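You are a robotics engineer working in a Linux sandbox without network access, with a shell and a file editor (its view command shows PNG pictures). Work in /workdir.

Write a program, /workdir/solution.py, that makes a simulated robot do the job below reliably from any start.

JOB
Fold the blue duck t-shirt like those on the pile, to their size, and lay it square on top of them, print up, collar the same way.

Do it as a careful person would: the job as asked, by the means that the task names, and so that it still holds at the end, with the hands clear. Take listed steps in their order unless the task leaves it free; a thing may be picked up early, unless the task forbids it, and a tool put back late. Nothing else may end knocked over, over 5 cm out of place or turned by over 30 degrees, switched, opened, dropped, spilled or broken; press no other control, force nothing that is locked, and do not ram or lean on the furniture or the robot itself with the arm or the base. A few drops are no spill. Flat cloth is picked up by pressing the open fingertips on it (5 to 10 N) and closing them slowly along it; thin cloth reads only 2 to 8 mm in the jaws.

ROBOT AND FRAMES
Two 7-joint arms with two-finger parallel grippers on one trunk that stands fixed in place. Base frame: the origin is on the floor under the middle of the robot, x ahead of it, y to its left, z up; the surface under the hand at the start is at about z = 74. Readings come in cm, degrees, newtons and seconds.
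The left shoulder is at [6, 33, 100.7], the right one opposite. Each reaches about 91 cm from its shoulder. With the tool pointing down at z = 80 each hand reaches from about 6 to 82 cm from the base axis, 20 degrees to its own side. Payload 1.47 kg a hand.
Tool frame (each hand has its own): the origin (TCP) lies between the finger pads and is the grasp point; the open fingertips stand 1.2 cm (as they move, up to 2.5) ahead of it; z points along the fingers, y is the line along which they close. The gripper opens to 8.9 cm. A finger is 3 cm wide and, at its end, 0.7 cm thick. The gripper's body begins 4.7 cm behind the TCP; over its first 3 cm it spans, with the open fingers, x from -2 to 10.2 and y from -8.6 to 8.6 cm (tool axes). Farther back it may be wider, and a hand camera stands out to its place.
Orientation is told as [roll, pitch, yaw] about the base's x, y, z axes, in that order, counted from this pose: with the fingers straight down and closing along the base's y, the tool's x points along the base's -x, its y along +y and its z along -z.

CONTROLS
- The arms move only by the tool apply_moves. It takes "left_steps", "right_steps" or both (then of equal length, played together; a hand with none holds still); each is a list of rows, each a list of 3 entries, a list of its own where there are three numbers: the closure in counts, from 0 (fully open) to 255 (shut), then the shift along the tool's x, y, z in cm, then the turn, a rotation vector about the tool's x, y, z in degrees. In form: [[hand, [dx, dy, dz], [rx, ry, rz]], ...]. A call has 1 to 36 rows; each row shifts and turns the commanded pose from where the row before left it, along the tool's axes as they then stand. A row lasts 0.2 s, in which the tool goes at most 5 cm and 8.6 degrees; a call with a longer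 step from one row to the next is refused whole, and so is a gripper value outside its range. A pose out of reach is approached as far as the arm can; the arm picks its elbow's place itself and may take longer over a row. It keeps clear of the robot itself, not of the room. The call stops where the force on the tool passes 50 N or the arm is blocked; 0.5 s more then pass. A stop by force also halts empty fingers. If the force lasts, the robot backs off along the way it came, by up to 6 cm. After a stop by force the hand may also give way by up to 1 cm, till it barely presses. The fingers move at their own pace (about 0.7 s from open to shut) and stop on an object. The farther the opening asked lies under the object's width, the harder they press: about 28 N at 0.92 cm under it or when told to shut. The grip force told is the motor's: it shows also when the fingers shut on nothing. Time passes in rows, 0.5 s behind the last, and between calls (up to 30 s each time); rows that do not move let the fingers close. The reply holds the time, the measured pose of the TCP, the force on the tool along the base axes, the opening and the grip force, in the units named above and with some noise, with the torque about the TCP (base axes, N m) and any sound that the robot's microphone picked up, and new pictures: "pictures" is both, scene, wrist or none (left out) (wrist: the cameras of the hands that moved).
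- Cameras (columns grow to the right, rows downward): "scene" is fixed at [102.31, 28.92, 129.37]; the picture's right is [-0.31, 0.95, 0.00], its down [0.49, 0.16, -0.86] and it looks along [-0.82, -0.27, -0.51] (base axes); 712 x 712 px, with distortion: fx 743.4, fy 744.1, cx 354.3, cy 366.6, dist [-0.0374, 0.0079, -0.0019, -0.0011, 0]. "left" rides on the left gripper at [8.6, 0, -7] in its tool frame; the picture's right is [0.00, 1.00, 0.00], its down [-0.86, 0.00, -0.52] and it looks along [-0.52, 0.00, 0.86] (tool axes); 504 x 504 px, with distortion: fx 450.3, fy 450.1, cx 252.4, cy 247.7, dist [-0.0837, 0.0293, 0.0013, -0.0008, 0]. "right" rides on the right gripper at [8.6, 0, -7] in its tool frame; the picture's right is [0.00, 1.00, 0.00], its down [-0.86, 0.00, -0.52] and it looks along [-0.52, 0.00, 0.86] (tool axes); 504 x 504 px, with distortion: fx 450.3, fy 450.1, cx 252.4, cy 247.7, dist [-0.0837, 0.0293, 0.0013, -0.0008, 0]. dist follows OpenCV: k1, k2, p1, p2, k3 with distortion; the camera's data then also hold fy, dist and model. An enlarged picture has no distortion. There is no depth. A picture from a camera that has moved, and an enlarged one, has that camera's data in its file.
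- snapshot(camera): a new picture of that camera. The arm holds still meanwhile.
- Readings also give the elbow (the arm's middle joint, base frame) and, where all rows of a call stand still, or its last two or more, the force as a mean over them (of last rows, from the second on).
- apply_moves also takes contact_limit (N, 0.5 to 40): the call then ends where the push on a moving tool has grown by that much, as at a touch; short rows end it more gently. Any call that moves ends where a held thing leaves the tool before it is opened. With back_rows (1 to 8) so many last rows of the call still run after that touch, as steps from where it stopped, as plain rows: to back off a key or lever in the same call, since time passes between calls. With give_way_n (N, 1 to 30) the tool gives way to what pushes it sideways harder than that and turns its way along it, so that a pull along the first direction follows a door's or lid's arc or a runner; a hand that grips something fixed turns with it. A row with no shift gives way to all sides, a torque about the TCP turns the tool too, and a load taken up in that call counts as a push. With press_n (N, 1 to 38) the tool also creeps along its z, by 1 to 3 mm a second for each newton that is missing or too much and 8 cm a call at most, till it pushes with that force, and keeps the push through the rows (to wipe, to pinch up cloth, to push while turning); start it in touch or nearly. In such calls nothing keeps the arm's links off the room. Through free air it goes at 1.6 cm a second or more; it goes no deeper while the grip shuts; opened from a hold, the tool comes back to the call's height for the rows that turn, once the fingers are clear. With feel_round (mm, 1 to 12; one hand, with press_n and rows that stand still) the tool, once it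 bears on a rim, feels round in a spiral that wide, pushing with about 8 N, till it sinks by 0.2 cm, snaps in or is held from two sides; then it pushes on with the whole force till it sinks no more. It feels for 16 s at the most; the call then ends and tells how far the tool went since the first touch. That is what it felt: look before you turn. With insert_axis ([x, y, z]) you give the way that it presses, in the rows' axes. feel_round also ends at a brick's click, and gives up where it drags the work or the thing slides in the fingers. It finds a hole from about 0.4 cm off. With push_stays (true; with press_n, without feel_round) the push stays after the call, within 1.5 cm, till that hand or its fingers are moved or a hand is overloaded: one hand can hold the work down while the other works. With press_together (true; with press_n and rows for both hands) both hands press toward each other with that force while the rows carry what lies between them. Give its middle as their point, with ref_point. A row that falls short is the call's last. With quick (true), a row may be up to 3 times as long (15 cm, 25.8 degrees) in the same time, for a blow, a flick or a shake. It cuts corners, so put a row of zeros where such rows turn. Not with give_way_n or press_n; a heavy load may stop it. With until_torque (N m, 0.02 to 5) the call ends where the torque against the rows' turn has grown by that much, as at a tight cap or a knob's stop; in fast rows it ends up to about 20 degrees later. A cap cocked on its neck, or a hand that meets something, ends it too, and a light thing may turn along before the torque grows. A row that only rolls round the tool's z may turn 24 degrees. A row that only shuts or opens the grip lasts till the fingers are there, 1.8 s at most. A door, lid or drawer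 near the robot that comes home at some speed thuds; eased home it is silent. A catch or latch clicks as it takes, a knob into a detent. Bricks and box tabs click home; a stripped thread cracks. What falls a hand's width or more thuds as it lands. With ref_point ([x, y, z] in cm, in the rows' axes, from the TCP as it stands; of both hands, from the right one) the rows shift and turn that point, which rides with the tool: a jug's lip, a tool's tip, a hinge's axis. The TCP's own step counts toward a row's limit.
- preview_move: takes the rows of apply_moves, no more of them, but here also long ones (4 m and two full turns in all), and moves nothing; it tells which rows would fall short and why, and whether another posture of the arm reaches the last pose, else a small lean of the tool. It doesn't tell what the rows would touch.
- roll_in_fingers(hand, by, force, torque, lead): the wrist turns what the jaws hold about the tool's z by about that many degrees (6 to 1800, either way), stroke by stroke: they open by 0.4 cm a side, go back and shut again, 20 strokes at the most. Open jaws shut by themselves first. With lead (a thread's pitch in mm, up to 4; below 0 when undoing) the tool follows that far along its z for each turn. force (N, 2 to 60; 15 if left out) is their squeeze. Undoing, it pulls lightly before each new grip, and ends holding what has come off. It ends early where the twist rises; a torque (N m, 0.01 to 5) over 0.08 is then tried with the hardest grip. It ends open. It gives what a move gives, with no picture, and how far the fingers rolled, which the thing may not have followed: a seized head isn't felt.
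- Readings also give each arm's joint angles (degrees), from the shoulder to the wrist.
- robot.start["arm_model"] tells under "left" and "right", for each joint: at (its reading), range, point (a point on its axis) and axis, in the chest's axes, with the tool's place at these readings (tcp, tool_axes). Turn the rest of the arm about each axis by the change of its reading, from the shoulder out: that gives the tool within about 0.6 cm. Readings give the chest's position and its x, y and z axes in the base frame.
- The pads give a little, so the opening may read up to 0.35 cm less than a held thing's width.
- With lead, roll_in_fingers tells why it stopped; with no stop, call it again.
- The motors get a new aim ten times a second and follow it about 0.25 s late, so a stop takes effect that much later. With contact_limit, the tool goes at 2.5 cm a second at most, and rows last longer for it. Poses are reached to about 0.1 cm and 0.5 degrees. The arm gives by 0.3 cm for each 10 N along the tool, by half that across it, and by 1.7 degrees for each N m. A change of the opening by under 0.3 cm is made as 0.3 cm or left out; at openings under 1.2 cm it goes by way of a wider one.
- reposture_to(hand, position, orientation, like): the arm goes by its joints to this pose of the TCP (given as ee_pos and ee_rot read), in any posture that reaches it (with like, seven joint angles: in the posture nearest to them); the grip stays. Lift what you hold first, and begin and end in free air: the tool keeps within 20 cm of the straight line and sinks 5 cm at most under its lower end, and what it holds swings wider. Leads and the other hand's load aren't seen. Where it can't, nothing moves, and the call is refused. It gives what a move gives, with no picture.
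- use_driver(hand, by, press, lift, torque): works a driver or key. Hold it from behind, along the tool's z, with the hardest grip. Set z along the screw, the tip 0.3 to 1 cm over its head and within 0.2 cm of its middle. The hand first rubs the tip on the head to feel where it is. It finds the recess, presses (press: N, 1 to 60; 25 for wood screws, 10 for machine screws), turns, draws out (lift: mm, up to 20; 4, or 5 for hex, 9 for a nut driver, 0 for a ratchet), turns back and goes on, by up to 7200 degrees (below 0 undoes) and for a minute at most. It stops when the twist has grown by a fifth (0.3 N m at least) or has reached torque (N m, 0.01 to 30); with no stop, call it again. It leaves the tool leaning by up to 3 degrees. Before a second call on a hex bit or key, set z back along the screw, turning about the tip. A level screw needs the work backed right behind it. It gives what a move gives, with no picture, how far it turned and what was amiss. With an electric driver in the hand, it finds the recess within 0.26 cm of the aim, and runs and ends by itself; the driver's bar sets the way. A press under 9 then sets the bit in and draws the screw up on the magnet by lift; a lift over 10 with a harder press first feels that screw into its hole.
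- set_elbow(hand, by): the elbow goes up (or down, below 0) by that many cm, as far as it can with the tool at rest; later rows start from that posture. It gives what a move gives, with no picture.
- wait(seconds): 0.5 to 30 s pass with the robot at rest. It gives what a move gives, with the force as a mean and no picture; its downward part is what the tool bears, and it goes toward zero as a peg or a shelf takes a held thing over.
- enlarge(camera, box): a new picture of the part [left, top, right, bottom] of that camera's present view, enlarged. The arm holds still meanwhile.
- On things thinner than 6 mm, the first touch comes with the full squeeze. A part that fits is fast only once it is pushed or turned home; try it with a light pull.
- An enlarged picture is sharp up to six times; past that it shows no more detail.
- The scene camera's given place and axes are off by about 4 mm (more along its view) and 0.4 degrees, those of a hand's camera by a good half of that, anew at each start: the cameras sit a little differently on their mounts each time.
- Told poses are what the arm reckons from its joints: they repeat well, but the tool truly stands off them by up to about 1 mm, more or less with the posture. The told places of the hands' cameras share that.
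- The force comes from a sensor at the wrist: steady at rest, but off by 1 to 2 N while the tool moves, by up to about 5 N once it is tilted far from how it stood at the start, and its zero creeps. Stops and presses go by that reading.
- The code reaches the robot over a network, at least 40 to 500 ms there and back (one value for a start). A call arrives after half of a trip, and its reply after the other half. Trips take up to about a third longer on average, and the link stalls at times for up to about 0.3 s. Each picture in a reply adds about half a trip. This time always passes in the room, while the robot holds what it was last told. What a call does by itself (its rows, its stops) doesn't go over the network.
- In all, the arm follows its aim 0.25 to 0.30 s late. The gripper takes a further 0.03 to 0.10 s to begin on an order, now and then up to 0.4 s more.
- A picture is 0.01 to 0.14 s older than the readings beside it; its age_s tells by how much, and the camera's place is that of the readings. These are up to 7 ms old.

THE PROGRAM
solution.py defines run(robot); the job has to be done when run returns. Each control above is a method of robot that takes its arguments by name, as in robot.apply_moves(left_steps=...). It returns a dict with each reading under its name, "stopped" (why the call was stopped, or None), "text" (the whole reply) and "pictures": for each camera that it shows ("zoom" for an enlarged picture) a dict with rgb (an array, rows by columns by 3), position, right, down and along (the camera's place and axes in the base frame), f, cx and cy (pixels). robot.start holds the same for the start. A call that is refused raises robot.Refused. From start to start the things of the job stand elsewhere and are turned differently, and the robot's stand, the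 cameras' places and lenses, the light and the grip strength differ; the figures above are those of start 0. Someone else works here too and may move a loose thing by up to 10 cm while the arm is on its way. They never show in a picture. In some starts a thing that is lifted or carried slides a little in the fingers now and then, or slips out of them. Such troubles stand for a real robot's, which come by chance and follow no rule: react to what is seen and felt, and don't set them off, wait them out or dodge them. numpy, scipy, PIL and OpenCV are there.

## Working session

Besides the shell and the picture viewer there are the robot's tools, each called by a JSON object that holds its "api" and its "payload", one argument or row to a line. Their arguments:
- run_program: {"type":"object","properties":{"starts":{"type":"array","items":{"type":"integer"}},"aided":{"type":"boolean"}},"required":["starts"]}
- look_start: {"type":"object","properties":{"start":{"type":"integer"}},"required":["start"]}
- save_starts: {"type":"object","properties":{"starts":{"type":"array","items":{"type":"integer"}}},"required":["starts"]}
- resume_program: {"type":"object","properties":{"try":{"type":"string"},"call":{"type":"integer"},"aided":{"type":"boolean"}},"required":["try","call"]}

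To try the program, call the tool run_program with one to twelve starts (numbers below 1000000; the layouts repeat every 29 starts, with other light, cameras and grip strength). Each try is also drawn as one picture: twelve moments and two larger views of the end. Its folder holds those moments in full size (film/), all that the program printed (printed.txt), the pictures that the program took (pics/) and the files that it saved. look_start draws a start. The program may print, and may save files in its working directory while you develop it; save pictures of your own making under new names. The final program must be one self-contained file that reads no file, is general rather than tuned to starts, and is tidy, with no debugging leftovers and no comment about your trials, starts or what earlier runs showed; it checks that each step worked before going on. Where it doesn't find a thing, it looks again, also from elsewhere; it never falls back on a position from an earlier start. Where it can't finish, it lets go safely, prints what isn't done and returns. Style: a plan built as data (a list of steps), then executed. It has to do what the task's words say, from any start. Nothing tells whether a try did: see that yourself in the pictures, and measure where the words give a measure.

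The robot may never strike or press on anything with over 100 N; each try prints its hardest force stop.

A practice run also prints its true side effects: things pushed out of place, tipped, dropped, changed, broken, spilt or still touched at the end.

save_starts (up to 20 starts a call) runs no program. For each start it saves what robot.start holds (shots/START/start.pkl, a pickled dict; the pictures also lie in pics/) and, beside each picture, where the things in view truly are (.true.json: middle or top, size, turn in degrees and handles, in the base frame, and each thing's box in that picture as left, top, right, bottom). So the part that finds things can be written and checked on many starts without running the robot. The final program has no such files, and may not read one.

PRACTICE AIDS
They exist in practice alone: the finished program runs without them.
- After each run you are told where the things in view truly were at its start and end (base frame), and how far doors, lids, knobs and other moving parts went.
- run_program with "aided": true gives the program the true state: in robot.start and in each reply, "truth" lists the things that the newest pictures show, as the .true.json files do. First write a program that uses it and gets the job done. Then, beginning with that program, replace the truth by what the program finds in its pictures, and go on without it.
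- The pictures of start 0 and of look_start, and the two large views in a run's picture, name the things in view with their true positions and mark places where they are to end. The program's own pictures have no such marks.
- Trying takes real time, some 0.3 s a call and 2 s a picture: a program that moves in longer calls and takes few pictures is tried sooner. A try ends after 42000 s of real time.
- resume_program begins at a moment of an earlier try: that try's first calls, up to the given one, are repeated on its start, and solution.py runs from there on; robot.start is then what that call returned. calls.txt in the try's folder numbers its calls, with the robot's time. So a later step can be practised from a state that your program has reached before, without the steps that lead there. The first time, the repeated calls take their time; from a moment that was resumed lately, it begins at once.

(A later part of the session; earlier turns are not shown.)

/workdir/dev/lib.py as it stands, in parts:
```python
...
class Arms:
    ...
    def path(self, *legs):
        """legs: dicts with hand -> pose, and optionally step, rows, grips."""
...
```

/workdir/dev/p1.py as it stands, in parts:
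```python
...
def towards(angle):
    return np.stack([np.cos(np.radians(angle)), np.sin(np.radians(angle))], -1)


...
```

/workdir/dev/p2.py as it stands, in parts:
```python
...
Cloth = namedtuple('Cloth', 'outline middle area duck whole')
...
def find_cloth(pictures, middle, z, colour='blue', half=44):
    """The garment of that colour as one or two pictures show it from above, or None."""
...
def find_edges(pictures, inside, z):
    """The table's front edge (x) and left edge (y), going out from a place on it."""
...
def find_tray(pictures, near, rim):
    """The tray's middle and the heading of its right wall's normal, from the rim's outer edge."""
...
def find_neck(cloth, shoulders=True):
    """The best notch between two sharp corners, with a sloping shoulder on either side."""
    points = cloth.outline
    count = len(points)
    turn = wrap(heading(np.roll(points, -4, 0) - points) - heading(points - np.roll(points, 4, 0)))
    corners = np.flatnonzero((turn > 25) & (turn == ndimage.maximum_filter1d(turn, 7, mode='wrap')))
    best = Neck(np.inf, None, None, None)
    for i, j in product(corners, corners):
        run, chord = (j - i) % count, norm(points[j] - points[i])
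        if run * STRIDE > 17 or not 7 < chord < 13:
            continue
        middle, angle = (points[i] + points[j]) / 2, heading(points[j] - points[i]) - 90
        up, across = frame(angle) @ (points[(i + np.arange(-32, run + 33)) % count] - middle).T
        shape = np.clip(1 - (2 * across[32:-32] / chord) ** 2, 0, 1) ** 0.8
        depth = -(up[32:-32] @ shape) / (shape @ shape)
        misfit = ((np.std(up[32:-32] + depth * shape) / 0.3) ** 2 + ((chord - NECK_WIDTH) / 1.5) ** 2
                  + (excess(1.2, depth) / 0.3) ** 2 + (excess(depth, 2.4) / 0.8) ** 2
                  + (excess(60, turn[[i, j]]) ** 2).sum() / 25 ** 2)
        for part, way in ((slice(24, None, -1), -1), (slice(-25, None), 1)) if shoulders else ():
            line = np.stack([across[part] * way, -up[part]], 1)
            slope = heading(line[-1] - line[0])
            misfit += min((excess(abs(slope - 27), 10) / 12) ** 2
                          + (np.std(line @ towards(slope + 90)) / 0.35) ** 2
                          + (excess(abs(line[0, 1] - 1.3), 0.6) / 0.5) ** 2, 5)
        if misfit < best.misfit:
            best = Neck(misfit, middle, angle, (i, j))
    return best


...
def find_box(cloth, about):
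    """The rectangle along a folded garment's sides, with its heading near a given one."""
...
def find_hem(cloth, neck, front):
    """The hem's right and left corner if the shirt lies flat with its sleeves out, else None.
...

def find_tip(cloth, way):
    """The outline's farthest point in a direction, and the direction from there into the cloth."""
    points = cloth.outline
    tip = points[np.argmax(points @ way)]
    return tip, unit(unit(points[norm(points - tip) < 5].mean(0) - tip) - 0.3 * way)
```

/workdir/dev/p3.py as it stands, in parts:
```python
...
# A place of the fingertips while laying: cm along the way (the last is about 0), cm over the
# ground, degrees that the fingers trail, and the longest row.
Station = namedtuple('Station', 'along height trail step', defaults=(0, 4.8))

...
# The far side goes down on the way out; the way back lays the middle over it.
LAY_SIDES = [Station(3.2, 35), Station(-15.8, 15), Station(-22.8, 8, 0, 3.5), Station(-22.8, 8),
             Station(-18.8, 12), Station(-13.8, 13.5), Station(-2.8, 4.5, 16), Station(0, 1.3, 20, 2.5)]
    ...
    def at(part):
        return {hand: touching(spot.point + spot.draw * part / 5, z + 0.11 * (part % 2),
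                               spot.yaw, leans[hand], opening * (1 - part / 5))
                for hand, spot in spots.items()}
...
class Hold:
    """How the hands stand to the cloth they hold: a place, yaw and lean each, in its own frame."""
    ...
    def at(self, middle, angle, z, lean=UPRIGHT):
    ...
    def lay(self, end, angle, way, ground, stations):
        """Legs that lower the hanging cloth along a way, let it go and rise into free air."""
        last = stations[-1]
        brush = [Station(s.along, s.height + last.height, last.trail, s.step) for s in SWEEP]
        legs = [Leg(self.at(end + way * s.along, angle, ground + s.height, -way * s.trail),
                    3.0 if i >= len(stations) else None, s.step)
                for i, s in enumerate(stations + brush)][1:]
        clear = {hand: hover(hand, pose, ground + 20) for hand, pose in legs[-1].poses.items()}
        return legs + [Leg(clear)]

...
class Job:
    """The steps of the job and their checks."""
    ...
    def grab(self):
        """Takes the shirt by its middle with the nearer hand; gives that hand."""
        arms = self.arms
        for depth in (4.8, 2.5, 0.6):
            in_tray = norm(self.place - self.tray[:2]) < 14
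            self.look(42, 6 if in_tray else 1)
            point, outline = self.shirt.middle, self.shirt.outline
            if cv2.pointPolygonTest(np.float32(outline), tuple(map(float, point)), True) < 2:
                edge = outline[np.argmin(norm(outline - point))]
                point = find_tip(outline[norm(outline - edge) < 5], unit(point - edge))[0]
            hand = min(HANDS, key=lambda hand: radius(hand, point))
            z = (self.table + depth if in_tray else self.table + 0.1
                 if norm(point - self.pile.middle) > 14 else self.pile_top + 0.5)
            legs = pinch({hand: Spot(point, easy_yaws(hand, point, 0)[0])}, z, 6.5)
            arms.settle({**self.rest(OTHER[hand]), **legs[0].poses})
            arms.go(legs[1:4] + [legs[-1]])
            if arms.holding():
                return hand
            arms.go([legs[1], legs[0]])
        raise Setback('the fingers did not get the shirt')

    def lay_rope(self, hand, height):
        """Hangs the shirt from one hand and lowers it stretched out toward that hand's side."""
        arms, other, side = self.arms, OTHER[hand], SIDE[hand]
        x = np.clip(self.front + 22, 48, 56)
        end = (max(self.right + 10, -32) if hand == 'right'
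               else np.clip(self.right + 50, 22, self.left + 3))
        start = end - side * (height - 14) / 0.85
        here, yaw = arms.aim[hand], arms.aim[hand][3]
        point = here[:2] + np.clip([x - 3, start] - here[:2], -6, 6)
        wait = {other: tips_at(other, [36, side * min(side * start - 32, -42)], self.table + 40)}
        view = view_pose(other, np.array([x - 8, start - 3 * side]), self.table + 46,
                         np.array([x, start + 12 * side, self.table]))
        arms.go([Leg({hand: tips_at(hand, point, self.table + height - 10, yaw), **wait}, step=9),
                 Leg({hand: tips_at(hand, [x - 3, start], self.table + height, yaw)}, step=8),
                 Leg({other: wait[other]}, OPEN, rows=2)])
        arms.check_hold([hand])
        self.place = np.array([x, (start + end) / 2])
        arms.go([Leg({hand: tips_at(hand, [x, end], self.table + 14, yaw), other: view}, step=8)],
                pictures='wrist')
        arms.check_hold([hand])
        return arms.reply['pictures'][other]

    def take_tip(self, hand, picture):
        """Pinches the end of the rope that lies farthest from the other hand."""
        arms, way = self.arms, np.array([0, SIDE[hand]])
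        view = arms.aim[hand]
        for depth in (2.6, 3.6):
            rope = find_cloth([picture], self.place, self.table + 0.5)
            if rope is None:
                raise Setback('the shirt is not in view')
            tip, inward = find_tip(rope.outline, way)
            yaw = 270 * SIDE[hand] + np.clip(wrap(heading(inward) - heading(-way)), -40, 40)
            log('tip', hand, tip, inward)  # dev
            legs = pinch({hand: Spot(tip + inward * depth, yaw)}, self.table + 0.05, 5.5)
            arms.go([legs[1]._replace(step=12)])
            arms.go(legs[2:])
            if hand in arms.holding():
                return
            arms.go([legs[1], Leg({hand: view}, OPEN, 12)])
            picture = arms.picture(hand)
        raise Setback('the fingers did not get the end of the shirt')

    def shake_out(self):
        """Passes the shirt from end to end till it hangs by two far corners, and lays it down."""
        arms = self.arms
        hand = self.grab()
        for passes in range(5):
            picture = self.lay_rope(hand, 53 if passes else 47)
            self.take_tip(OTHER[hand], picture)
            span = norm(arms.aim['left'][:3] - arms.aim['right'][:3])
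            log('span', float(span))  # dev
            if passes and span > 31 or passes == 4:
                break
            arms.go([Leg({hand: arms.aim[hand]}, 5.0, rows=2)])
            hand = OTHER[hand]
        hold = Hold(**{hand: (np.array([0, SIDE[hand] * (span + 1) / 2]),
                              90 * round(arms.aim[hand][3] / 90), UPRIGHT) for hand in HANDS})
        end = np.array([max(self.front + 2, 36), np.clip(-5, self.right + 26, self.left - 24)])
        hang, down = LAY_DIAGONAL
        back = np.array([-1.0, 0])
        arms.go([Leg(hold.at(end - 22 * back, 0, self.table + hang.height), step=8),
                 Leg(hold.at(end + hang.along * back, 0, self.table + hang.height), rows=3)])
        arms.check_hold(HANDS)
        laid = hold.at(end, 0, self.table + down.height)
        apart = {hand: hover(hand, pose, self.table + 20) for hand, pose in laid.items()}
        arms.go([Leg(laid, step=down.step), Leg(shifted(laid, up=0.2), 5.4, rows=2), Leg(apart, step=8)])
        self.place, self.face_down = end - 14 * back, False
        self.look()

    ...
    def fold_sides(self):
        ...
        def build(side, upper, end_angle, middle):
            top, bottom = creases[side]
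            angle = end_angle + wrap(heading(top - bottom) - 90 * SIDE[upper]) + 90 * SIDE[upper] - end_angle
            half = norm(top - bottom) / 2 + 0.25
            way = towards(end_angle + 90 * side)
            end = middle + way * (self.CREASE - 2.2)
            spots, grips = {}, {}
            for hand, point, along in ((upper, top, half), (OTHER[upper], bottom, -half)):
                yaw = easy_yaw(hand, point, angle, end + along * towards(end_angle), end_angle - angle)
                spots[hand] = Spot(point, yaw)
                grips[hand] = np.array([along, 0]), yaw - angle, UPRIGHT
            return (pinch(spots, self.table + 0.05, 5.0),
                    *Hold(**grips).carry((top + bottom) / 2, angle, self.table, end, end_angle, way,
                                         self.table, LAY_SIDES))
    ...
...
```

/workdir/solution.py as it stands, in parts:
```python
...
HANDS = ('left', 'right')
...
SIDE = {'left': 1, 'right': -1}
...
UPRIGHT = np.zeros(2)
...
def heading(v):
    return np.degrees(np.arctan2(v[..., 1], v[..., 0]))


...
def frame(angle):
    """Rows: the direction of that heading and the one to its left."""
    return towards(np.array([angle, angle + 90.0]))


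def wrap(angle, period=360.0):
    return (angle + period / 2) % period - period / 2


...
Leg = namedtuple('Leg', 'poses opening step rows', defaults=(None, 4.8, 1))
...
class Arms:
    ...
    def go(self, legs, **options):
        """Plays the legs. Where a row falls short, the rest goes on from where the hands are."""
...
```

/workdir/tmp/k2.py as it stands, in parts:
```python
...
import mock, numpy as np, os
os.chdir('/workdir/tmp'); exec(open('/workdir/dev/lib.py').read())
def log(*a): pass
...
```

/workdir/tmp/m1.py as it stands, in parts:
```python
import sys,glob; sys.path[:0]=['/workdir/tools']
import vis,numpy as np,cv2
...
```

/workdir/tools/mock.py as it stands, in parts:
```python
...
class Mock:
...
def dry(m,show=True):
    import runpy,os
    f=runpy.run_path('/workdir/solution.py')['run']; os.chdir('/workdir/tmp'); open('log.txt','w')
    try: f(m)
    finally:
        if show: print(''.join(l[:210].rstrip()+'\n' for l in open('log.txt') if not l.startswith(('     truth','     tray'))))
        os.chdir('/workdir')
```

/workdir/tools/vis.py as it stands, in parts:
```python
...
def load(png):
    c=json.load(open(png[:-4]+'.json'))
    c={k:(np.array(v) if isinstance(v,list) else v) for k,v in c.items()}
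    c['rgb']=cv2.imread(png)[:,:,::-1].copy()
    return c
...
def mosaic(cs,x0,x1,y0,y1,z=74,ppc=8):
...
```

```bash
        if self.variant == 2: return  # dev
        box = self.box
        start = box.middle + towards(box.heading) * (box.length / 2 - max(box.length / 2 + 0.3, 21.5))
        half = box.width / 2 - 2.2

        def build(end_angle, end):
            spots, grips = {}, {}
            for hand, side in SIDE.items():
                offset, lean = np.array([0, side * half]), np.array([0, -side * 16])
                spots[hand] = Spot(start + offset @ frame(box.heading), box.heading + 270 * side,
                                   lean @ frame(box.heading))
                grips[hand] = offset, 270 * side, lean
            return (pinch(spots, self.table + 0.15, 6.0),
                    *Hold(**grips).carry(start, box.heading, self.table, end, end_angle,
                                         -towards(end_angle), self.table, LAY_HALF, 4.8))
        options, ends = [], self.grid(6, 44, 3)
        for end_angle in range(-20, 51, 10):
            reach = ends - SHOULDER['right'][:2]
            costs = (0.4 * abs(norm(reach) - 62) + abs(end_angle - heading(reach) + 10) / 10
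                     + abs(end_angle - box.heading) / 30 + 0.05 * norm(ends - start))
            for hand in HANDS:
                costs += 0.3 * stretch(hand, ends + 19 * towards(end_angle))
            for corner in product((-6, 20), (-10, 10)):
                costs += sum(self.overhang(ends + np.array(corner) @ frame(end_angle)))
            options += [(costs[i], end_angle, ends[i]) for i in np.argsort(costs)[:20]]
        choice = self.arms.choose(options, build, self.floor)
        self.heading = choice[0]
        self.perform(build(*choice), choice[1] + 9 * towards(self.heading))
        self.look(40, 1.2)

    def stack(self):
        """Takes the folded shirt by the middle of its fold and lays it on the pile."""
        box, axes = self.box, frame(self.box.heading)
        self.arms.settle(self.rest('left'))
        fold = box.middle - axes[0] * box.length / 2
        bite, length = 2.1, box.length
        if self.variant == 2: fold, bite, length = box.middle + axes[0] * (box.length / 2 - 21.6), 3.3, 21.6  # dev
        end_angle = box.heading + wrap(self.pile.heading - box.heading)
        end = self.pile.middle + towards(end_angle) * (bite - length / 2)

        def build(yaw, tilt):
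            spot = Spot(fold + 1.5 * axes[0], box.heading + yaw, np.array([30, -tilt]) @ axes,
                        1.8 * axes[0])
            hold = Hold(right=(np.zeros(2), yaw, np.array([0, -tilt])))
            take = pinch({'right': spot}, self.table + 0.05, 5.0)
            up = [Leg(hold.at(fold + along * axes[0], box.heading, self.table + height, trail * axes[0]), step=3)
                  for along, height, trail in ((7, 6, 25), (16, 23, 0))]
            if self.variant == 2:  # dev
                take = pinch({'right': Spot(fold, box.heading + yaw, np.array([0, -tilt]) @ axes)}, self.table + 0.2, 8.6)  # dev
                up = [Leg(hold.at(fold, box.heading, self.table + height), step=3) for height in (10, 23)]  # dev
            lift, lay = hold.carry(fold + (16 if self.variant == 1 else 0) * axes[0], box.heading, self.table + 23, end, end_angle,
                                   -towards(end_angle), self.pile_top, LAY_PACKET, 4.8)
            return take, up + lift[1:], lay
        options = [(tilt / 6 + (yaw > -200), yaw, tilt) for yaw in (-270, -90) for tilt in range(0, 37, 6)]
        choice = self.arms.choose(options, build, self.floor)
        self.heading = end_angle
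        self.perform(build(*choice), self.pile.middle)
        self.look(40, 1.2)

    # -- checks on the last look

    def neck_shows(self):
        self.neck = find_neck(self.shirt)
        log('neck', *self.neck[:3])  # dev
        return self.neck.misfit < 8 and self.shirt.area > 600

    def lies_flat(self):
        if not self.neck_shows():
            return False
        self.hem = find_hem(self.shirt, self.neck, self.front)
        return self.hem is not None and len(self.shirt.duck) > 40 * PPC ** 2

    def is_folded(self, length, slack):
        """Whether the shirt is a full rectangle of the pile's width, collar and print in the middle."""
        box = self.box = find_box(self.shirt, self.heading)
        neck = find_neck(self.shirt, shoulders=False)
        axes = frame(box.heading)
        log('box', *box[:4], 'bulge', float(box.bulge), 'fill', round(box.fill, 2), 'notch', float(neck.misfit), None if neck.middle is None else axes @ (neck.middle - box.middle), 'duck', axes @ (self.shirt.duck.mean(0) - box.middle) if len(self.shirt.duck) else None)  # dev
        return (abs(box.width - self.pile.width) < TOLERANCE + slack
                and abs(box.length - length) < TOLERANCE + slack and box.bulge < 1.5 + slack
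                and box.fill > 0.88 - 0.04 * slack and len(self.shirt.duck) > 40 * PPC ** 2)

    def is_strip(self):
        return self.is_folded(BODY_LENGTH + 0.5, 1.5)

    def is_packet(self):
        if self.variant == 2: return self.is_strip()  # dev
        return self.is_folded(self.pile.length, 1.5)

    def is_stacked(self):
        ok = self.is_folded(self.pile.length, 0) and norm(self.box.middle - self.pile.middle) < 2
        log('stacked', ok, frame(self.pile.heading) @ (self.box.middle - self.pile.middle), float(wrap(self.box.heading - self.pile.heading)))  # dev
        self.arms.robot.enlarge(camera='right', box=[120, 120, 384, 384])  # dev
        return True or ok

    # -- when something went wrong

    def let_go(self):
        """Sets down on the table whatever the hands hold, and takes them into free air."""
        arms = self.arms
        high = {hand: arms.aim[hand] for hand in arms.holding()
                if arms.aim[hand][2] > self.table + 10}
        if high:
            middle = np.mean([pose[:2] for pose in high.values()], 0)
            self.place = np.clip(middle, [self.front + 14, self.right + 20], [64, self.left - 20])
            shift = self.place - middle
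            arms.go([Leg({hand: tips_at(hand, pose[:2] + shift, z or pose[2], pose[3])
                          for hand, pose in high.items()}) for z in (None, self.table + 7)])
        here = dict(arms.aim)
        arms.go([Leg(here, 5.0, rows=2), Leg(shifted(here, up=2)),
                 Leg({hand: hover(hand, pose, max(pose[2], self.table + 22))
                      for hand, pose in here.items()})])


# Each step has so many tries. Where the check of a step fails, the work goes on behind the last
# step whose check still holds.
Step = namedtuple('Step', 'name action check tries')
PLAN = [
    Step('find the shirt and the pile', Job.survey, None, 2),
    Step('slide the tray aside', Job.park_tray, None, 3),
    Step('shake the shirt out', Job.shake_out, Job.neck_shows, 2),
    Step('lay it flat, print up', Job.spread, Job.lies_flat, 3),
    Step('fold the sides under', Job.fold_sides, Job.is_strip, 1),
    Step('fold it in half', Job.fold_half, Job.is_packet, 1),
    Step('lay it on the pile', Job.stack, Job.is_stacked, 1),
    Step('slide the tray back', Job.return_tray, None, 3),
]


def attempt(job, index):
    """Does one step of the plan; gives the index of the step that is due after it."""
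    step = PLAN[index]
    log('STEP', step.name, 't', job.arms.reply['time'], 'real', round(time.time() - T0))  # dev
    try:
        step.action(job)
    except (Setback, job.arms.robot.Refused) as why:
        print('%s: %s' % (step.name, why))
        log('SETBACK', why)  # dev
        job.let_go()
        if step.check is None:
            return index
        job.look()
    while PLAN[index].check and not PLAN[index].check(job):
        index -= 1
    return index + 1


def run(robot):
    job = Job(robot)
    job.variant = 1 + int(abs(robot.start['pictures']['scene']['f']) * 10) % 2  # dev
    log('variant', job.variant)  # dev
    index, tries = 0, [0] * len(PLAN)
    while index < len(PLAN) and tries[index] < PLAN[index].tries:
        tries[index] += 1
        index = attempt(job, index)
    if index < len(PLAN):
        print('Not done: ' + '; '.join(step.name for step in PLAN[index:]))
E
cat dev/p1.py dev/p2.py dev/p3.py > solution.py; python3 -c "import solution"; wc solution.py
```

```text
 1253  7873 64379 solution.py
```

```bash
cd /workdir; grep -h "rim t=" runs/007_start*/log.txt | grep -v over | sed 's/.*R \[/R [/' | cut -c1-90 | head -5; cat > tools/ed.py <<'E'
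class F:
    def __init__(s,p): s.p='/workdir/dev/'+p; s.t=open(s.p).read()
    def rep(s,a,b,n=1):
        assert s.t.count(a)==n,(s.t.count(a),a)
        s.t=s.t.replace(a,b); return s
    def between(s,a,b,new):
        assert s.t.count(a)==1,(s.t.count(a),a)
        i=s.t.index(a); j=s.t.index(b,i) if b else len(s.t); s.t=s.t[:i]+new+s.t[j:]; return s
    def save(s):
        open(s.p,'w').write(s.t)
        open('/workdir/solution.py','w').write(''.join(open(f'/workdir/dev/p{i}.py').read() for i in (1,2,3)))
E
python3 - <<'E'
import sys; sys.path.insert(0,'/workdir/tools')
from ed import F
f=F('p2.py')
f.rep('''def find_tip(cloth, way):''','''def find_tip(points, way):''').rep('''    points = cloth.outline
    tip = points''','''    tip = points''').save()
f=F('p3.py')
f.rep("angle = end_angle + wrap(heading(top - bottom) - 90 * SIDE[upper]) + 90 * SIDE[upper] - end_angle","angle = 90 * SIDE[upper] + wrap(heading(top - bottom) - 90 * SIDE[upper])")
f.rep("""# ground, degrees that the fingers trail, and the longest row.
Station = namedtuple('Station', 'along height trail step', defaults=(0, 4.8))""","""# ground, degrees that the fingers trail, the longest row, and degrees that the collar's end lags.
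Station = namedtuple('Station', 'along height trail step lag', defaults=(0, 4.8, 0))""")
f.between("LAY_SIDES = [","LAY_HALF","""LAY_SIDES = [Station(3.2, 35), Station(-15.8, 15, lag=1.5), Station(-22.8, 8, 0, 3.5, 1.5),
             Station(-22.8, 8, lag=1.5), Station(-18.8, 12, lag=1.5), Station(-13.8, 13.5, lag=1.5),
             Station(-2.8, 4.5, 16), Station(0, 1.3, 20, 2.5)]
""")
f.rep("""        legs = [Leg(self.at(end + way * s.along, angle, ground + s.height, -way * s.trail),
                    3.0 if i >= len(stations) else None, s.step)
""","""        side = way @ frame(angle)[1]
        legs = [Leg(self.at(end + way * s.along, angle - side * s.lag, ground + s.height,
                            -way * s.trail), 3.0 if i >= len(stations) else None, s.step)
""")
f.rep("arms.go(legs[1:4] + [legs[-1]])","arms.go(legs[1:4] + [Leg(legs[3].poses, 0.0)])")
f.rep("self.table + height - 10, yaw), **wait}","self.table + height - 8, yaw), **wait}")
f.rep("""        here, yaw = arms.aim[hand], arms.aim[hand][3]
""","""        here = arms.aim[hand]
        yaw = np.clip(here[3], -250, 250)
""")
f.rep("yaw = 270 * SIDE[hand] + np.clip(wrap(heading(inward) - heading(-way)), -40, 40)","yaw = np.clip(270 * SIDE[hand] + wrap(heading(inward) - heading(-way)), -285, 285)")
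f.rep("""        hold = Hold(**{hand: (np.array([0, SIDE[hand] * (span + 1) / 2]),
                              90 * round(arms.aim[hand][3] / 90), UPRIGHT) for hand in HANDS})""","""        hold = Hold(**{hand: (np.array([0, side * (span + 1) / 2]), 270 * side, UPRIGHT)
                       for hand, side in SIDE.items()})""")
f.save()
E
cat > tmp/t3.py <<'E'
import sys,glob,json,time,pickle; sys.path[:0]=['/workdir/tools','/workdir']
import vis,numpy as np,cv2,solution as per
from solution import *
per.log=lambda *a: print('   ',*[np.round(x,1) if isinstance(x,(np.ndarray,float)) else x for x in a])
np.set_printoptions(precision=1,suppress=True)
keep={}
for p,z in (('008_start1/pics/024',74.4),('009_start1/pics/036',74.4),('009_start1/pics/053',74.4),('014_start1/pics/045',74.8),('016_start1/pics/046',74.8),('014_start1/pics/052',75.2),('016_start1/pics/059',75.2),('015_start1/pics/063',75.2),('013_start1/pics/062',75.2)):
    pics=[vis.load(f'/workdir/runs/{p}_{h}.png') for h in ('left','right')]
    c=find_cloth(pics,[56,0],z); n=find_neck(c); m=find_neck(c,False); keep[p]=tuple(c)
    print(p,'area',round(c.area),c.whole,'neck',round(n.misfit,1),n.middle,n.heading and round(n.heading),'| notch',round(m.misfit,1),m.heading and round(m.heading),'duck',len(c.duck)//64)
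    if n.misfit<99:
        if c.area>1000: print('    hem',find_hem(c,n,33))
        b=find_box(c,n.heading); print('    box',b.middle,np.round(b[1:4],1),'bulge',round(b.bulge,1),'fill',round(b.fill,2))
for p in ('013_start1/pics/071','014_start1/pics/060','015_start1/pics/073','016_start1/pics/069'):
    c=find_cloth([vis.load(f'/workdir/runs/{p}_right.png')],[54,-83],79.3); b=find_box(c,1); m=find_neck(c,False)
    print(p,'box',b.middle,np.round(b[1:4],1),'bulge',round(b.bulge,1),'fill',round(b.fill,2),'notch',round(m.misfit,1),m.middle)
pickle.dump(keep,open('/workdir/tmp/cloths.pkl','wb'))
for d in sorted(glob.glob('/workdir/runs/007_start*'),key=lambda d:int(d.split('start')[1])):
    s=int(d.split('start')[1]); pics=[vis.load(d+f'/pics/001_{h}.png') for h in ('left','right')]
    c=find_cloth(pics,[55,0],78); T=find_tray(pics,c.middle,80.5); find_tray(pics[:1],c.middle,80.5); E=find_edges(pics,c.middle,74)
    pp=vis.load(sorted(glob.glob(d+'/pics/00[23]_right.png'))[0]); g=find_cloth([pp],[52,-82],78.3,'green'); b=find_box(g,0)
    print(s,E,'pile',b.middle,np.round(b[1:4],1),'bulge',round(b.bulge,1),'fill',round(b.fill,2))
E
python3 tmp/t3.py
```

```text
008_start1/pics/024 area 731 True neck 0.3 [56.6  9.9] 45 | notch 0.2 45 duck 0
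    box [52.1 -1. ] [35.2 21.1 24.9] bulge 14.0 fill 1.39
009_start1/pics/036 area 1384 False neck 14.5 [35.5 -0.6] -179 | notch 13.7 -179 duck 0
    flat -179.2 skew -0.3 sides [[-15.9 -15.7 -15.8 -15.5]
 [ 16.   15.9  15.7  15.4]] 8 ends [-41.7 -41.5 -41.5 -42.2 -43.  -43.6 -42.3] 7 sleeves [-21.4  19.6]
    hem [[ 76.5  15.7]
 [ 79.1 -15.8]]
    box [56.5 -0.5] [-176.    42.4   32.5] bulge 5.7 fill 1.01
009_start1/pics/053 area 1334 True neck 0.8 [34.8 -2.1] -175 | notch 0.6 -175 duck 0
    flat -176.0 skew -1.2 sides [[-15.9 -15.8 -15.7 -15.3]
 [ 15.6  15.8  15.9  15.6]] 8 ends [-42.1 -42.  -41.9 -42.  -41.5 -41.5 -41.3] 7 sleeves [-21.2  19.3]
    hem [[ 75.9  16.5]
 [ 77.1 -15. ]]
    box [55.6 -0.4] [-177.1   41.6   31.8] bulge 4.9 fill 1.01
014_start1/pics/045 area 795 True neck 8.8 [75.4 12.7] 32 | notch 0.6 32 duck 0
    box [56.5  2.6] [31.5 42.5 19.2] bulge 0.9 fill 0.98
016_start1/pics/046 area 675 True neck 10.5 [71.9 17.5] 38 | notch 0.5 38 duck 0
    box [55.4  4. ] [40.4 42.5 16.1] bulge 0.9 fill 0.98
014_start1/pics/052 area 452 True neck 6.4 [75.8  3.9] 25 | notch 1.0 25 duck 0
    box [64.7  1. ] [27.9 22.4 21.7] bulge 0.6 fill 0.93
016_start1/pics/059 area 307 True neck 35.0 [76.6  3.9] 13 | notch 25.6 13 duck 0
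    box [68.6 -1. ] [21.2 21.  16.2] bulge 0.5 fill 0.9
015_start1/pics/063 area 394 True neck 11.5 [69.3  1.5] 48 | notch 1.5 48 duck 0
    box [60.9 -3.2] [40.9 19.6 22.2] bulge 1.5 fill 0.9
013_start1/pics/062 area 316 True neck 18.0 [76.8  2.5] 22 | notch 8.0 22 duck 43
    box [68.4  0.1] [ 7.7 20.2 17.4] bulge 0.7 fill 0.9
013_start1/pics/071 box [ 53.9 -84. ] [ 3.1 21.4 16.7] bulge 0.5 fill 0.92 notch 4.3 [ 64.5 -87.2]
014_start1/pics/060 box [ 54.6 -83.5] [ 2.3 22.  19. ] bulge 1.0 fill 0.84 notch 10.5 [ 64.5 -86.1]
015_start1/pics/073 box [ 53.4 -80.7] [-0.5 19.3 21. ] bulge 1.7 fill 0.93 notch 5.0 [ 63.  -84.1]
016_start1/pics/069 box [ 55.7 -83.6] [-0.4 21.5 16.3] bulge 0.3 fill 0.92 notch 9.6 [ 65.8 -83.7]
    tray [ 55.2   8.2 -80.5] score 0.8
    tray [ 55.    8.2 -80.5] score 0.6
0 [33.  42.7] pile [ 54.2 -73.4] [ 1.6 21.2 17.3] bulge 0.2 fill 0.96
    tray [ 56.2  -4.2 -74. ] score 0.8
    tray [ 56.2  -4.2 -73.5] score 0.7
1 [32.7 32.4] pile [ 53.6 -83.6] [ 2.  21.3 17.3] bulge 0.2 fill 0.96
    tray [ 51.3 -22.6 -68.5] score 0.6
    tray [ 51.3 -22.6 -66.5] score 0.7
3 [28.  16.9] pile [ 48.8 -98.5] [ 2.  21.3 17.3] bulge 0.2 fill 0.95
    tray [ 54.5 -10.  -99. ] score 0.8
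    tray [ 54.5 -10.  -99.5] score 0.7
4 [28.1 26.8] pile [ 49.3 -88.3] [ 2.2 21.3 17.4] bulge 0.2 fill 0.95
    tray [ 57.1 -13.3 -85.5] score 0.8
    tray [ 57.1 -13.1 -86. ] score 0.6
5 [38.2 17.1] pile [ 59.  -98.4] [ 2.1 21.1 17.2] bulge 0.2 fill 0.95
    tray [ 48.1   6.7 -85. ] score 0.8
    tray [ 48.3   6.7 -84.5] score 0.6
7 [23.1 42.5] pile [ 44.  -73.7] [ 1.8 21.4 17.4] bulge 0.2 fill 0.95
    tray [ 59.6   3.5 -67. ] score 0.8
    tray [ 59.6   3.5 -65.5] score 0.7
9 [32.8 37.5] pile [ 53.8 -78.3] [ 2.4 21.2 17.3] bulge 0.2 fill 0.96
    tray [  45.6   -3.8 -104. ] score 0.8
    tray [  45.6   -3.8 -104. ] score 0.6
12 [22.8 32.3] pile [ 44.1 -83.2] [ 2.2 21.1 17.2] bulge 0.2 fill 0.96
    tray [ 42.6 -11.9 -72.5] score 0.7
    tray [ 42.6 -11.9 -71.5] score 0.7
16 [17.6 27.2] pile [ 38.8 -88.3] [ 2.2 21.4 17.4] bulge 0.2 fill 0.96
    tray [ 44.2  16.9 -81. ] score 0.8
    tray [ 44.4  16.9 -81. ] score 0.6
20 [22.8 52.6] pile [ 43.8 -63.1] [ 2.1 21.2 17.2] bulge 0.2 fill 0.96
    tray [  47.9   -6.5 -110.5] score 0.8
    tray [  47.9   -6.5 -111. ] score 0.6
24 [22.9 31.8] pile [ 43.9 -83.3] [ 2.2 21.5 17.5] bulge 0.1 fill 0.95
    tray [ 38.8  -4.9 -97.5] score 0.8
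    tray [ 38.8  -4.7 -96.5] score 0.7
27 [17.7 27.8] pile [ 38.5 -88.2] [ 2.2 21.1 17.2] bulge 0.2 fill 0.95grep: runs/007_start*/log.txt: No such file or directory
```

```bash
cd /workdir; grep -h " rim t=" runs/007_start*/printed.txt | grep -v over | sed 's/.*R \[/R [/' | cut -c1-90 | head -5; python3 - <<'E'
import sys,pickle,numpy as np,cv2
sys.path[:0]=['/workdir/tools']; import vis
k=pickle.load(open('/workdir/tmp/cloths.pkl','rb'))
o=[]
for p in ('008_start1/pics/024','009_start1/pics/036'):
  for h in ('left','right'):
    im=vis.mosaic([vis.load(f'/workdir/runs/{p}_{h}.png')],25,85,-30,30,74.4,7).copy()
    P=k[p][0]; cv2.polylines(im,[np.int32(np.stack([(30-P[:,1])*7,(85-P[:,0])*7],1))],True,(255,0,0),1); o.append(im)
cv2.imwrite('/workdir/tmp/a.png',np.hstack(o)[:,:,::-1])
E
```

```text
R [57.3 -4.7 79.3] F[-0.1 -0.4 0.5] o=0.37
R [59.8 -16.3 79.3] F[-0.4 -0.3 0.2] o=0.36
R [42.7 -15.9 79.3] F[0.5 -0.9 0.0] o=0.35
R [46.6 -23.9 79.4] F[0.0 -0.5 0.8] o=0.36
R [46.3 4.5 79.3] F[-0.6 -0.3 -0.3] o=0.36
```

View /workdir/tmp/a.png

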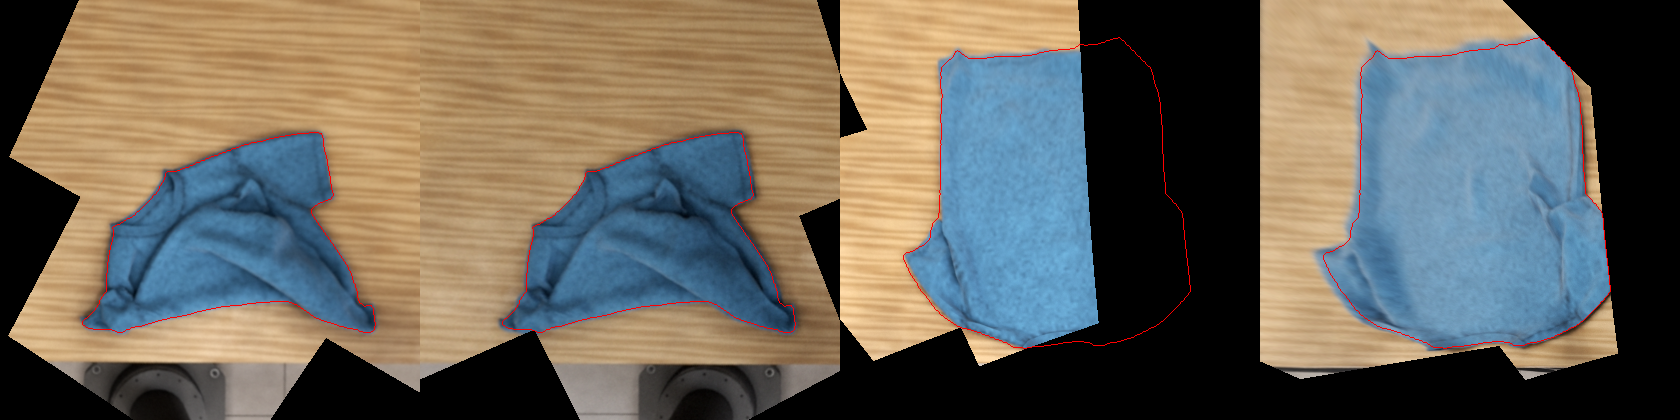

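```bash
cd /workdir; nproc; cat > tools/flow.py <<'E'
"""Dry run of the whole plan with made-up outlines. usage: flow.py F L [variant] [face] [-v]"""
import sys,pickle,time,numpy as np,io
sys.path[:0]=['/workdir/tools','/workdir']
import mock, solution as S
K=pickle.load(open('/workdir/tmp/cloths.pkl','rb'))
def moved(c,frm,a0,to,a1,duck=True):
    R=S.frame(a0).T@S.frame(a1); f=lambda p:(p-frm)@R+to
    m=f(c[1]); return S.Cloth(f(c[0]),m,c[2],m+np.zeros((4000 if duck else 0,2)),True)
def rect(m,a,l,w,duck=True):
    t=np.linspace(-.5,.5,int(l*4),endpoint=False); u=np.linspace(-.5,.5,int(w*4),endpoint=False)
    P=np.concatenate([np.stack([t*l,-w/2+0*t],1),np.stack([l/2+0*u,u*w],1),np.stack([-t*l,w/2+0*t],1),np.stack([-l/2+0*u,-u*w],1)])
    return S.Cloth(m+P@S.frame(a),np.array(m,float),l*w*.96,m-4*S.towards(a)+np.zeros((4000 if duck else 0,2)),True)
def flow(F,L,variant=1,face='up',verbose=False,mirror=False):
    m=mock.Mock(0,render=False); out=[]; W=dict(kind='heap',tray=np.array([F+22.,L-35,-75]),face=face)
    S.log=lambda *a: out.append(' '.join(str(np.round(x,1).tolist() if isinstance(x,(np.ndarray,float)) else x) for x in a))
    job=S.Job(m); job.variant=variant
    def cloth(pics,middle,z,colour='blue',**k):
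        if colour=='green': return rect(np.array([F+21.,L-116]),2,21.3,17.3)
        k=W['kind']
        if k=='heap': return rect(W['tray'][:2],0,20,20)
        if k=='rope':
            h=W['hand']; p=job.arms.aim[h][:2]; n=22 if W['n']==1 else 33.5
            return rect(p-[0,S.SIDE[h]*n/2],90,n,3)
        if k=='diag':
            c=moved(K['008_start1/pics/024'],np.array([54.,-3]),0,W['at'],0,False)
            if mirror: f=lambda p:p*[1,-1]+[0,2*W['at'][1]]; c=c._replace(outline=f(c.outline)[::-1],middle=f(c.middle))
            return c
        if k=='flat': return moved(K['009_start1/pics/053'],np.array([56.,-.6]),184,W['at'],job.heading,W['face']=='up')
        if k=='strip': return rect(W['at'],job.heading,42.5,16.3)
        return rect(W['at'],job.heading,21.5,16.3)
    S.find_cloth=cloth; S.find_tray=lambda *a:W['tray'].copy(); S.find_edges=lambda *a:(float(F),float(L)); S.find_height=lambda *a:78.3
    pics=job.pictures
    def pictures(place,h):
        fr=sys._getframe(1)
        if fr.f_code.co_name=='slide_tray' and 'end' in fr.f_locals: W['tray']=np.array(fr.f_locals['goal'],float)
        return pics(place,h)
    job.pictures=pictures
    rope=job.lay_rope
    def lay_rope(h,*a): W.update(kind='rope',hand=h,n=W.get('n',0)+1); return rope(h,*a)
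    job.lay_rope=lay_rope
    look=job.look
    def look2(*a):
        name=sys._getframe(1).f_code.co_name
        k={'shake_out':'diag','spread':'flat','fold_sides':'strip','fold_half':'packet','stack':'packet'}.get(name)
        if k=='flat' and job.face_down: W['face']='up'
        if k: W.update(kind=k,at=job.place.copy())
        return look(*a)
    job.look=look2
    t=time.time(); i=0; n=0
    while i<len(S.PLAN) and n<12: i=S.attempt(job,i); n+=1
    keep=[l for l in out if verbose or l.startswith(('choose','SETBACK','refused')) or 'WARN' in l or l.startswith('STEP') and 0]
    if not verbose:
        keep=[];step=''
        for l in out:
            if l.startswith('STEP'): step=l[5:20]
            elif l.startswith(('choose','SETBACK')): keep.append('  '+l)
            elif 'WARN' in l: keep.append(f'     {step}: {l.strip()}')
    return f'== F={F} L={L} v{variant} {face} mirror={mirror} steps={n} done={i==len(S.PLAN)} sim={m.t:.0f} cpu={time.time()-t:.0f}\n'+'\n'.join(l[:230] for l in keep)
if __name__=='__main__':
    a=[x for x in sys.argv[1:] if x[0]!='-']
    print(flow(int(a[0]),int(a[1]),int(a[2]) if len(a)>2 else 1,a[3] if len(a)>3 else 'up','-v' in sys.argv,'-m' in sys.argv))
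E
python3 tools/flow.py 33 32 1 up
```

```text
2
== F=33 L=32 v1 up mirror=False steps=8 done=True sim=219 cpu=3
  choose spread 576 120 cost 11.3 strain 0.0 {} 1 11.9 [65.0, 9.5] (0, 0)
  choose fold_sides 192 120 cost 5.4 strain 0.4 {3: 0.4} 1 left 50 [56.0, 2.5]
  choose fold_half 160 120 cost 7.3 strain 3.0 {1: 2.2, 4: 0.7} 20 [54.0, 5.5]
  choose stack 14 0 cost 0.0 strain 0.4 {11: 0.4} -270 0
```

```bash
cd /workdir; cat > tmp/all.py <<'E'
import sys; sys.path.insert(0,'/workdir/tools')
from flow import flow
from multiprocessing import Pool
C=[(18,27),(23,52),(23,32),(28,17),(28,47),(33,47),(33,42),(38,17),(38,32),(43,28)]
def f(a): return flow(*a)
args=[(F,L,int(sys.argv[1]),sys.argv[2],False,'-m' in sys.argv) for F,L in C]
with Pool(2) as p: print('\n'.join(p.map(f,args)))
E
python3 tmp/all.py 1 up
```

```text
lay it on the pile: the arms cannot reach that
fold it in half: the arms cannot reach that
fold it in half: the arms cannot reach that
fold it in half: the arms cannot reach that
fold it in half: the arms cannot reach that
fold it in half: the arms cannot reach that
fold it in half: the arms cannot reach that
fold it in half: the arms cannot reach that
fold it in half: the arms cannot reach that
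fold it in half: the arms cannot reach that
fold it in half: the arms cannot reach that
fold it in half: the arms cannot reach that
fold it in half: the arms cannot reach that
fold it in half: the arms cannot reach that
fold it in half: the arms cannot reach that
fold it in half: the arms cannot reach that
fold it in half: the arms cannot reach that
fold it in half: the arms cannot reach that
fold it in half: the arms cannot reach that
fold it in half: the arms cannot reach that
fold it in half: the arms cannot reach that
fold it in half: the arms cannot reach that
fold it in half: the arms cannot reach that
fold it in half: the arms cannot reach that
fold it in half: the arms cannot reach that
fold it in half: the arms cannot reach that
fold it in half: the arms cannot reach that
fold it in half: the arms cannot reach that
fold it in half: the arms cannot reach that
== F=18 L=27 v1 up mirror=False steps=8 done=True sim=219 cpu=3
     shake the shirt: WARN fast joint 47 row 3
  choose spread 576 120 cost 5.6 strain 0.0 {} 1 -18.1 [62.0, -7.5] (0, 1)
  choose fold_sides 192 120 cost 9.1 strain 2.8 {3: 0.7, 8: 2.1} 1 left 40 [47.0, 6.5]
  choose fold_half 160 120 cost 7.4 strain 2.8 {3: 2.3, 4: 0.5} 20 [54.0, 3.5]
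  choose stack 14 0 cost 0.0 strain 0.9 {11: 0.6} -270 0
== F=23 L=52 v1 up mirror=False steps=8 done=True sim=219 cpu=2
     slide the tray : WARN arms close -2.8 row 0 knuckle/fore
     slide the tray : WARN arms close -1.4 row 0 knuckle/elbow
     slide the tray : WARN arms close -5.8 row 4 body/fore
  choose spread 576 120 cost 8.3 strain 0.0 {} 1 -48.1 [67.0, 9.5] (0, 1)
  choose fold_sides 384 120 cost 4.9 strain 0.0 {} -1 left 50 [49.0, 10.5]
  choose fold_half 160 120 cost 7.9 strain 2.5 {3: 2.0, 4: 0.5} 20 [53.0, 1.5]
  choose stack 14 0 cost 0.0 strain 4.5 {7: 2.9, 10: 0.8, 11: 0.8} -270 0
== F=23 L=32 v1 up mirror=False steps=8 done=True sim=204 cpu=3
     shake the shirt: WARN fast joint 46 row 3
  choose spread 576 120 cost 6.4 strain 0.0 {} 1 -33.1 [63.0, -6.5] (0, 1)
  choose fold_sides 384 120 cost 6.0 strain 0.3 {} 1 left 50 [46.0, 8.5]
  choose fold_half 160 120 cost 11.0 strain 4.5 {1: 2.4, 3: 0.6, 4: 0.4, 8: 1.1} -20 [50.0, 8.5]
  choose stack 14 0 cost 6.0 strain 30.6 {7: 22.7, 8: 0.5, 10: 2.9, 11: 2.3, 12: 2.2} -90 30
  SETBACK the arms cannot reach that
== F=28 L=17 v1 up mirror=False steps=8 done=True sim=219 cpu=2
  choose spread 576 120 cost 7.9 strain 0.0 {} 1 -3.1 [68.0, -1.5] (0, 0)
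  choose fold_sides 192 120 cost 9.9 strain 0.0 {} 1 left 30 [54.0, -1.5]
  choose fold_half 160 120 cost 7.0 strain 0.5 {4: 0.5} 20 [52.0, -1.5]
  choose stack 14 0 cost 0.0 strain 14.8 {7: 10.8, 10: 1.5, 11: 1.2, 12: 1.2} -270 0
== F=28 L=47 v1 up mirror=False steps=8 done=True sim=219 cpu=3
     slide the tray : WARN arms close -2.7 row 0 knuckle/fore
     slide the tray : WARN arms close -0.9 row 0 knuckle/elbow
     slide the tray : WARN arms close -4.8 row 4 knuckle/fore
  choose spread 576 120 cost 9.7 strain 0.0 {} 1 -63.1 [68.0, 4.5] (0, 1)
  choose fold_sides 384 120 cost 9.7 strain 0.0 {} -1 right -30 [54.0, 2.5]
  choose fold_half 160 120 cost 8.3 strain 0.7 {4: 0.5} 20 [55.0, 2.5]
  choose stack 14 0 cost 0.0 strain 1.0 {11: 0.6} -270 0
== F=33 L=47 v1 up mirror=False steps=12 done=False sim=205 cpu=7
     slide the tray : WARN arms close -0.8 row 0 knuckle/fore
     slide the tray : WARN arms close 1.7 row 2 knuckle/elbow
     slide the tray : WARN arms close -4.6 row 4 knuckle/fore
  choose spread 576 240 cost 14.9 strain 0.0 {} 1 -63.1 [73.0, 4.5] (0, 1)
  choose fold_sides 384 120 cost 10.8 strain 1.0 {10: 0.9} -1 right -60 [59.0, 2.5]
  choose fold_half 160 120 cost 9.6 strain 125.2 {7: 118.0, 8: 7.0} 30 [57.0, 2.5]
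  SETBACK the arms cannot reach that
  choose fold_half 160 120 cost 9.6 strain 125.2 {7: 118.0, 8: 7.0} 30 [57.0, 2.5]
  SETBACK the arms cannot reach that
  choose fold_half 160 120 cost 9.6 strain 125.2 {7: 118.0, 8: 7.0} 30 [57.0, 2.5]
  SETBACK the arms cannot reach that
  choose fold_half 160 120 cost 9.6 strain 125.2 {7: 118.0, 8: 7.0} 30 [57.0, 2.5]
  SETBACK the arms cannot reach that
  choose fold_half 160 120 cost 9.6 strain 125.2 {7: 118.0, 8: 7.0} 30 [57.0, 2.5]
  SETBACK the arms cannot reach that
  choose fold_half 160 120 cost 9.6 strain 125.2 {7: 118.0, 8: 7.0} 30 [57.0, 2.5]
  SETBACK the arms cannot reach that
  choose fold_half 160 120 cost 9.6 strain 125.2 {7: 118.0, 8: 7.0} 30 [57.0, 2.5]
  SETBACK the arms cannot reach that
== F=33 L=42 v1 up mirror=False steps=8 done=True sim=219 cpu=3
  choose spread 576 120 cost 13.4 strain 0.0 {} 1 11.9 [65.0, 15.5] (0, 0)
  choose fold_sides 192 120 cost 3.3 strain 0.7 {3: 0.7} -1 left 60 [53.0, 9.5]
  choose fold_half 160 120 cost 6.6 strain 7.0 {1: 6.5, 4: 0.4} 30 [54.0, 3.5]
     fold it in half: WARN left joint 7 at 174 row 4
     fold it in half: WARN left joint 7 at 174 row 1
     fold it in half: WARN left joint 7 at 173 row 12
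  choose stack 14 0 cost 1.0 strain 2.3 {7: 1.0, 10: 0.8, 11: 0.5} -270 6
== F=38 L=17 v1 up mirror=False steps=12 done=False sim=205 cpu=6
  choose spread 576 120 cost 11.9 strain 0.0 {} 1 11.9 [70.0, 2.5] (0, 0)
  choose fold_sides 192 120 cost 10.3 strain 0.2 {} 1 left 60 [61.0, -7.5]
  choose fold_half 160 120 cost 7.9 strain 128.6 {0: 121.5, 1: 7.0} 30 [50.0, -4.5]
  SETBACK the arms cannot reach that
  choose fold_half 160 120 cost 7.9 strain 128.6 {0: 121.5, 1: 7.0} 30 [50.0, -4.5]
  SETBACK the arms cannot reach that
  choose fold_half 160 120 cost 7.9 strain 128.6 {0: 121.5, 1: 7.0} 30 [50.0, -4.5]
  SETBACK the arms cannot reach that
  choose fold_half 160 120 cost 7.9 strain 128.6 {0: 121.5, 1: 7.0} 30 [50.0, -4.5]
  SETBACK the arms cannot reach that
  choose fold_half 160 120 cost 7.9 strain 128.6 {0: 121.5, 1: 7.0} 30 [50.0, -4.5]
  SETBACK the arms cannot reach that
  choose fold_half 160 120 cost 7.9 strain 128.6 {0: 121.5, 1: 7.0} 30 [50.0, -4.5]
  SETBACK the arms cannot reach that
  choose fold_half 160 120 cost 7.9 strain 128.6 {0: 121.5, 1: 7.0} 30 [50.0, -4.5]
  SETBACK the arms cannot reach that
== F=38 L=32 v1 up mirror=False steps=12 done=False sim=205 cpu=6
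  choose spread 576 120 cost 12.7 strain 0.7 {11: 0.7} 1 11.9 [70.0, 9.5] (0, 0)
  choose fold_sides 192 120 cost 5.4 strain 1.0 {3: 0.9} 1 left 60 [58.0, -0.5]
  choose fold_half 160 120 cost 7.2 strain 113.9 {0: 106.9, 1: 7.0} 40 [56.0, 2.5]
  SETBACK the arms cannot reach that
  choose fold_half 160 120 cost 7.2 strain 113.9 {0: 106.9, 1: 7.0} 40 [56.0, 2.5]
  SETBACK the arms cannot reach that
  choose fold_half 160 120 cost 7.2 strain 113.9 {0: 106.9, 1: 7.0} 40 [56.0, 2.5]
  SETBACK the arms cannot reach that
  choose fold_half 160 120 cost 7.2 strain 113.9 {0: 106.9, 1: 7.0} 40 [56.0, 2.5]
  SETBACK the arms cannot reach that
  choose fold_half 160 120 cost 7.2 strain 113.9 {0: 106.9, 1: 7.0} 40 [56.0, 2.5]
  SETBACK the arms cannot reach that
  choose fold_half 160 120 cost 7.2 strain 113.9 {0: 106.9, 1: 7.0} 40 [56.0, 2.5]
  SETBACK the arms cannot reach that
  choose fold_half 160 120 cost 7.2 strain 113.9 {0: 106.9, 1: 7.0} 40 [56.0, 2.5]
  SETBACK the arms cannot reach that
== F=43 L=28 v1 up mirror=False steps=12 done=False sim=205 cpu=6
  choose spread 576 120 cost 15.0 strain 0.7 {11: 0.7} 1 11.9 [75.0, 5.5] (0, 0)
  choose fold_sides 192 120 cost 10.1 strain 0.3 {3: 0.3} 1 left 60 [60.0, -1.5]
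  choose fold_half 160 120 cost 6.9 strain 102.4 {0: 95.2, 1: 7.0} 40 [55.0, 4.5]
  SETBACK the arms cannot reach that
  choose fold_half 160 120 cost 6.9 strain 102.4 {0: 95.2, 1: 7.0} 40 [55.0, 4.5]
  SETBACK the arms cannot reach that
  choose fold_half 160 120 cost 6.9 strain 102.4 {0: 95.2, 1: 7.0} 40 [55.0, 4.5]
  SETBACK the arms cannot reach that
  choose fold_half 160 120 cost 6.9 strain 102.4 {0: 95.2, 1: 7.0} 40 [55.0, 4.5]
  SETBACK the arms cannot reach that
  choose fold_half 160 120 cost 6.9 strain 102.4 {0: 95.2, 1: 7.0} 40 [55.0, 4.5]
  SETBACK the arms cannot reach that
  choose fold_half 160 120 cost 6.9 strain 102.4 {0: 95.2, 1: 7.0} 40 [55.0, 4.5]
  SETBACK the arms cannot reach that
  choose fold_half 160 120 cost 6.9 strain 102.4 {0: 95.2, 1: 7.0} 40 [55.0, 4.5]
  SETBACK the arms cannot reach that
```

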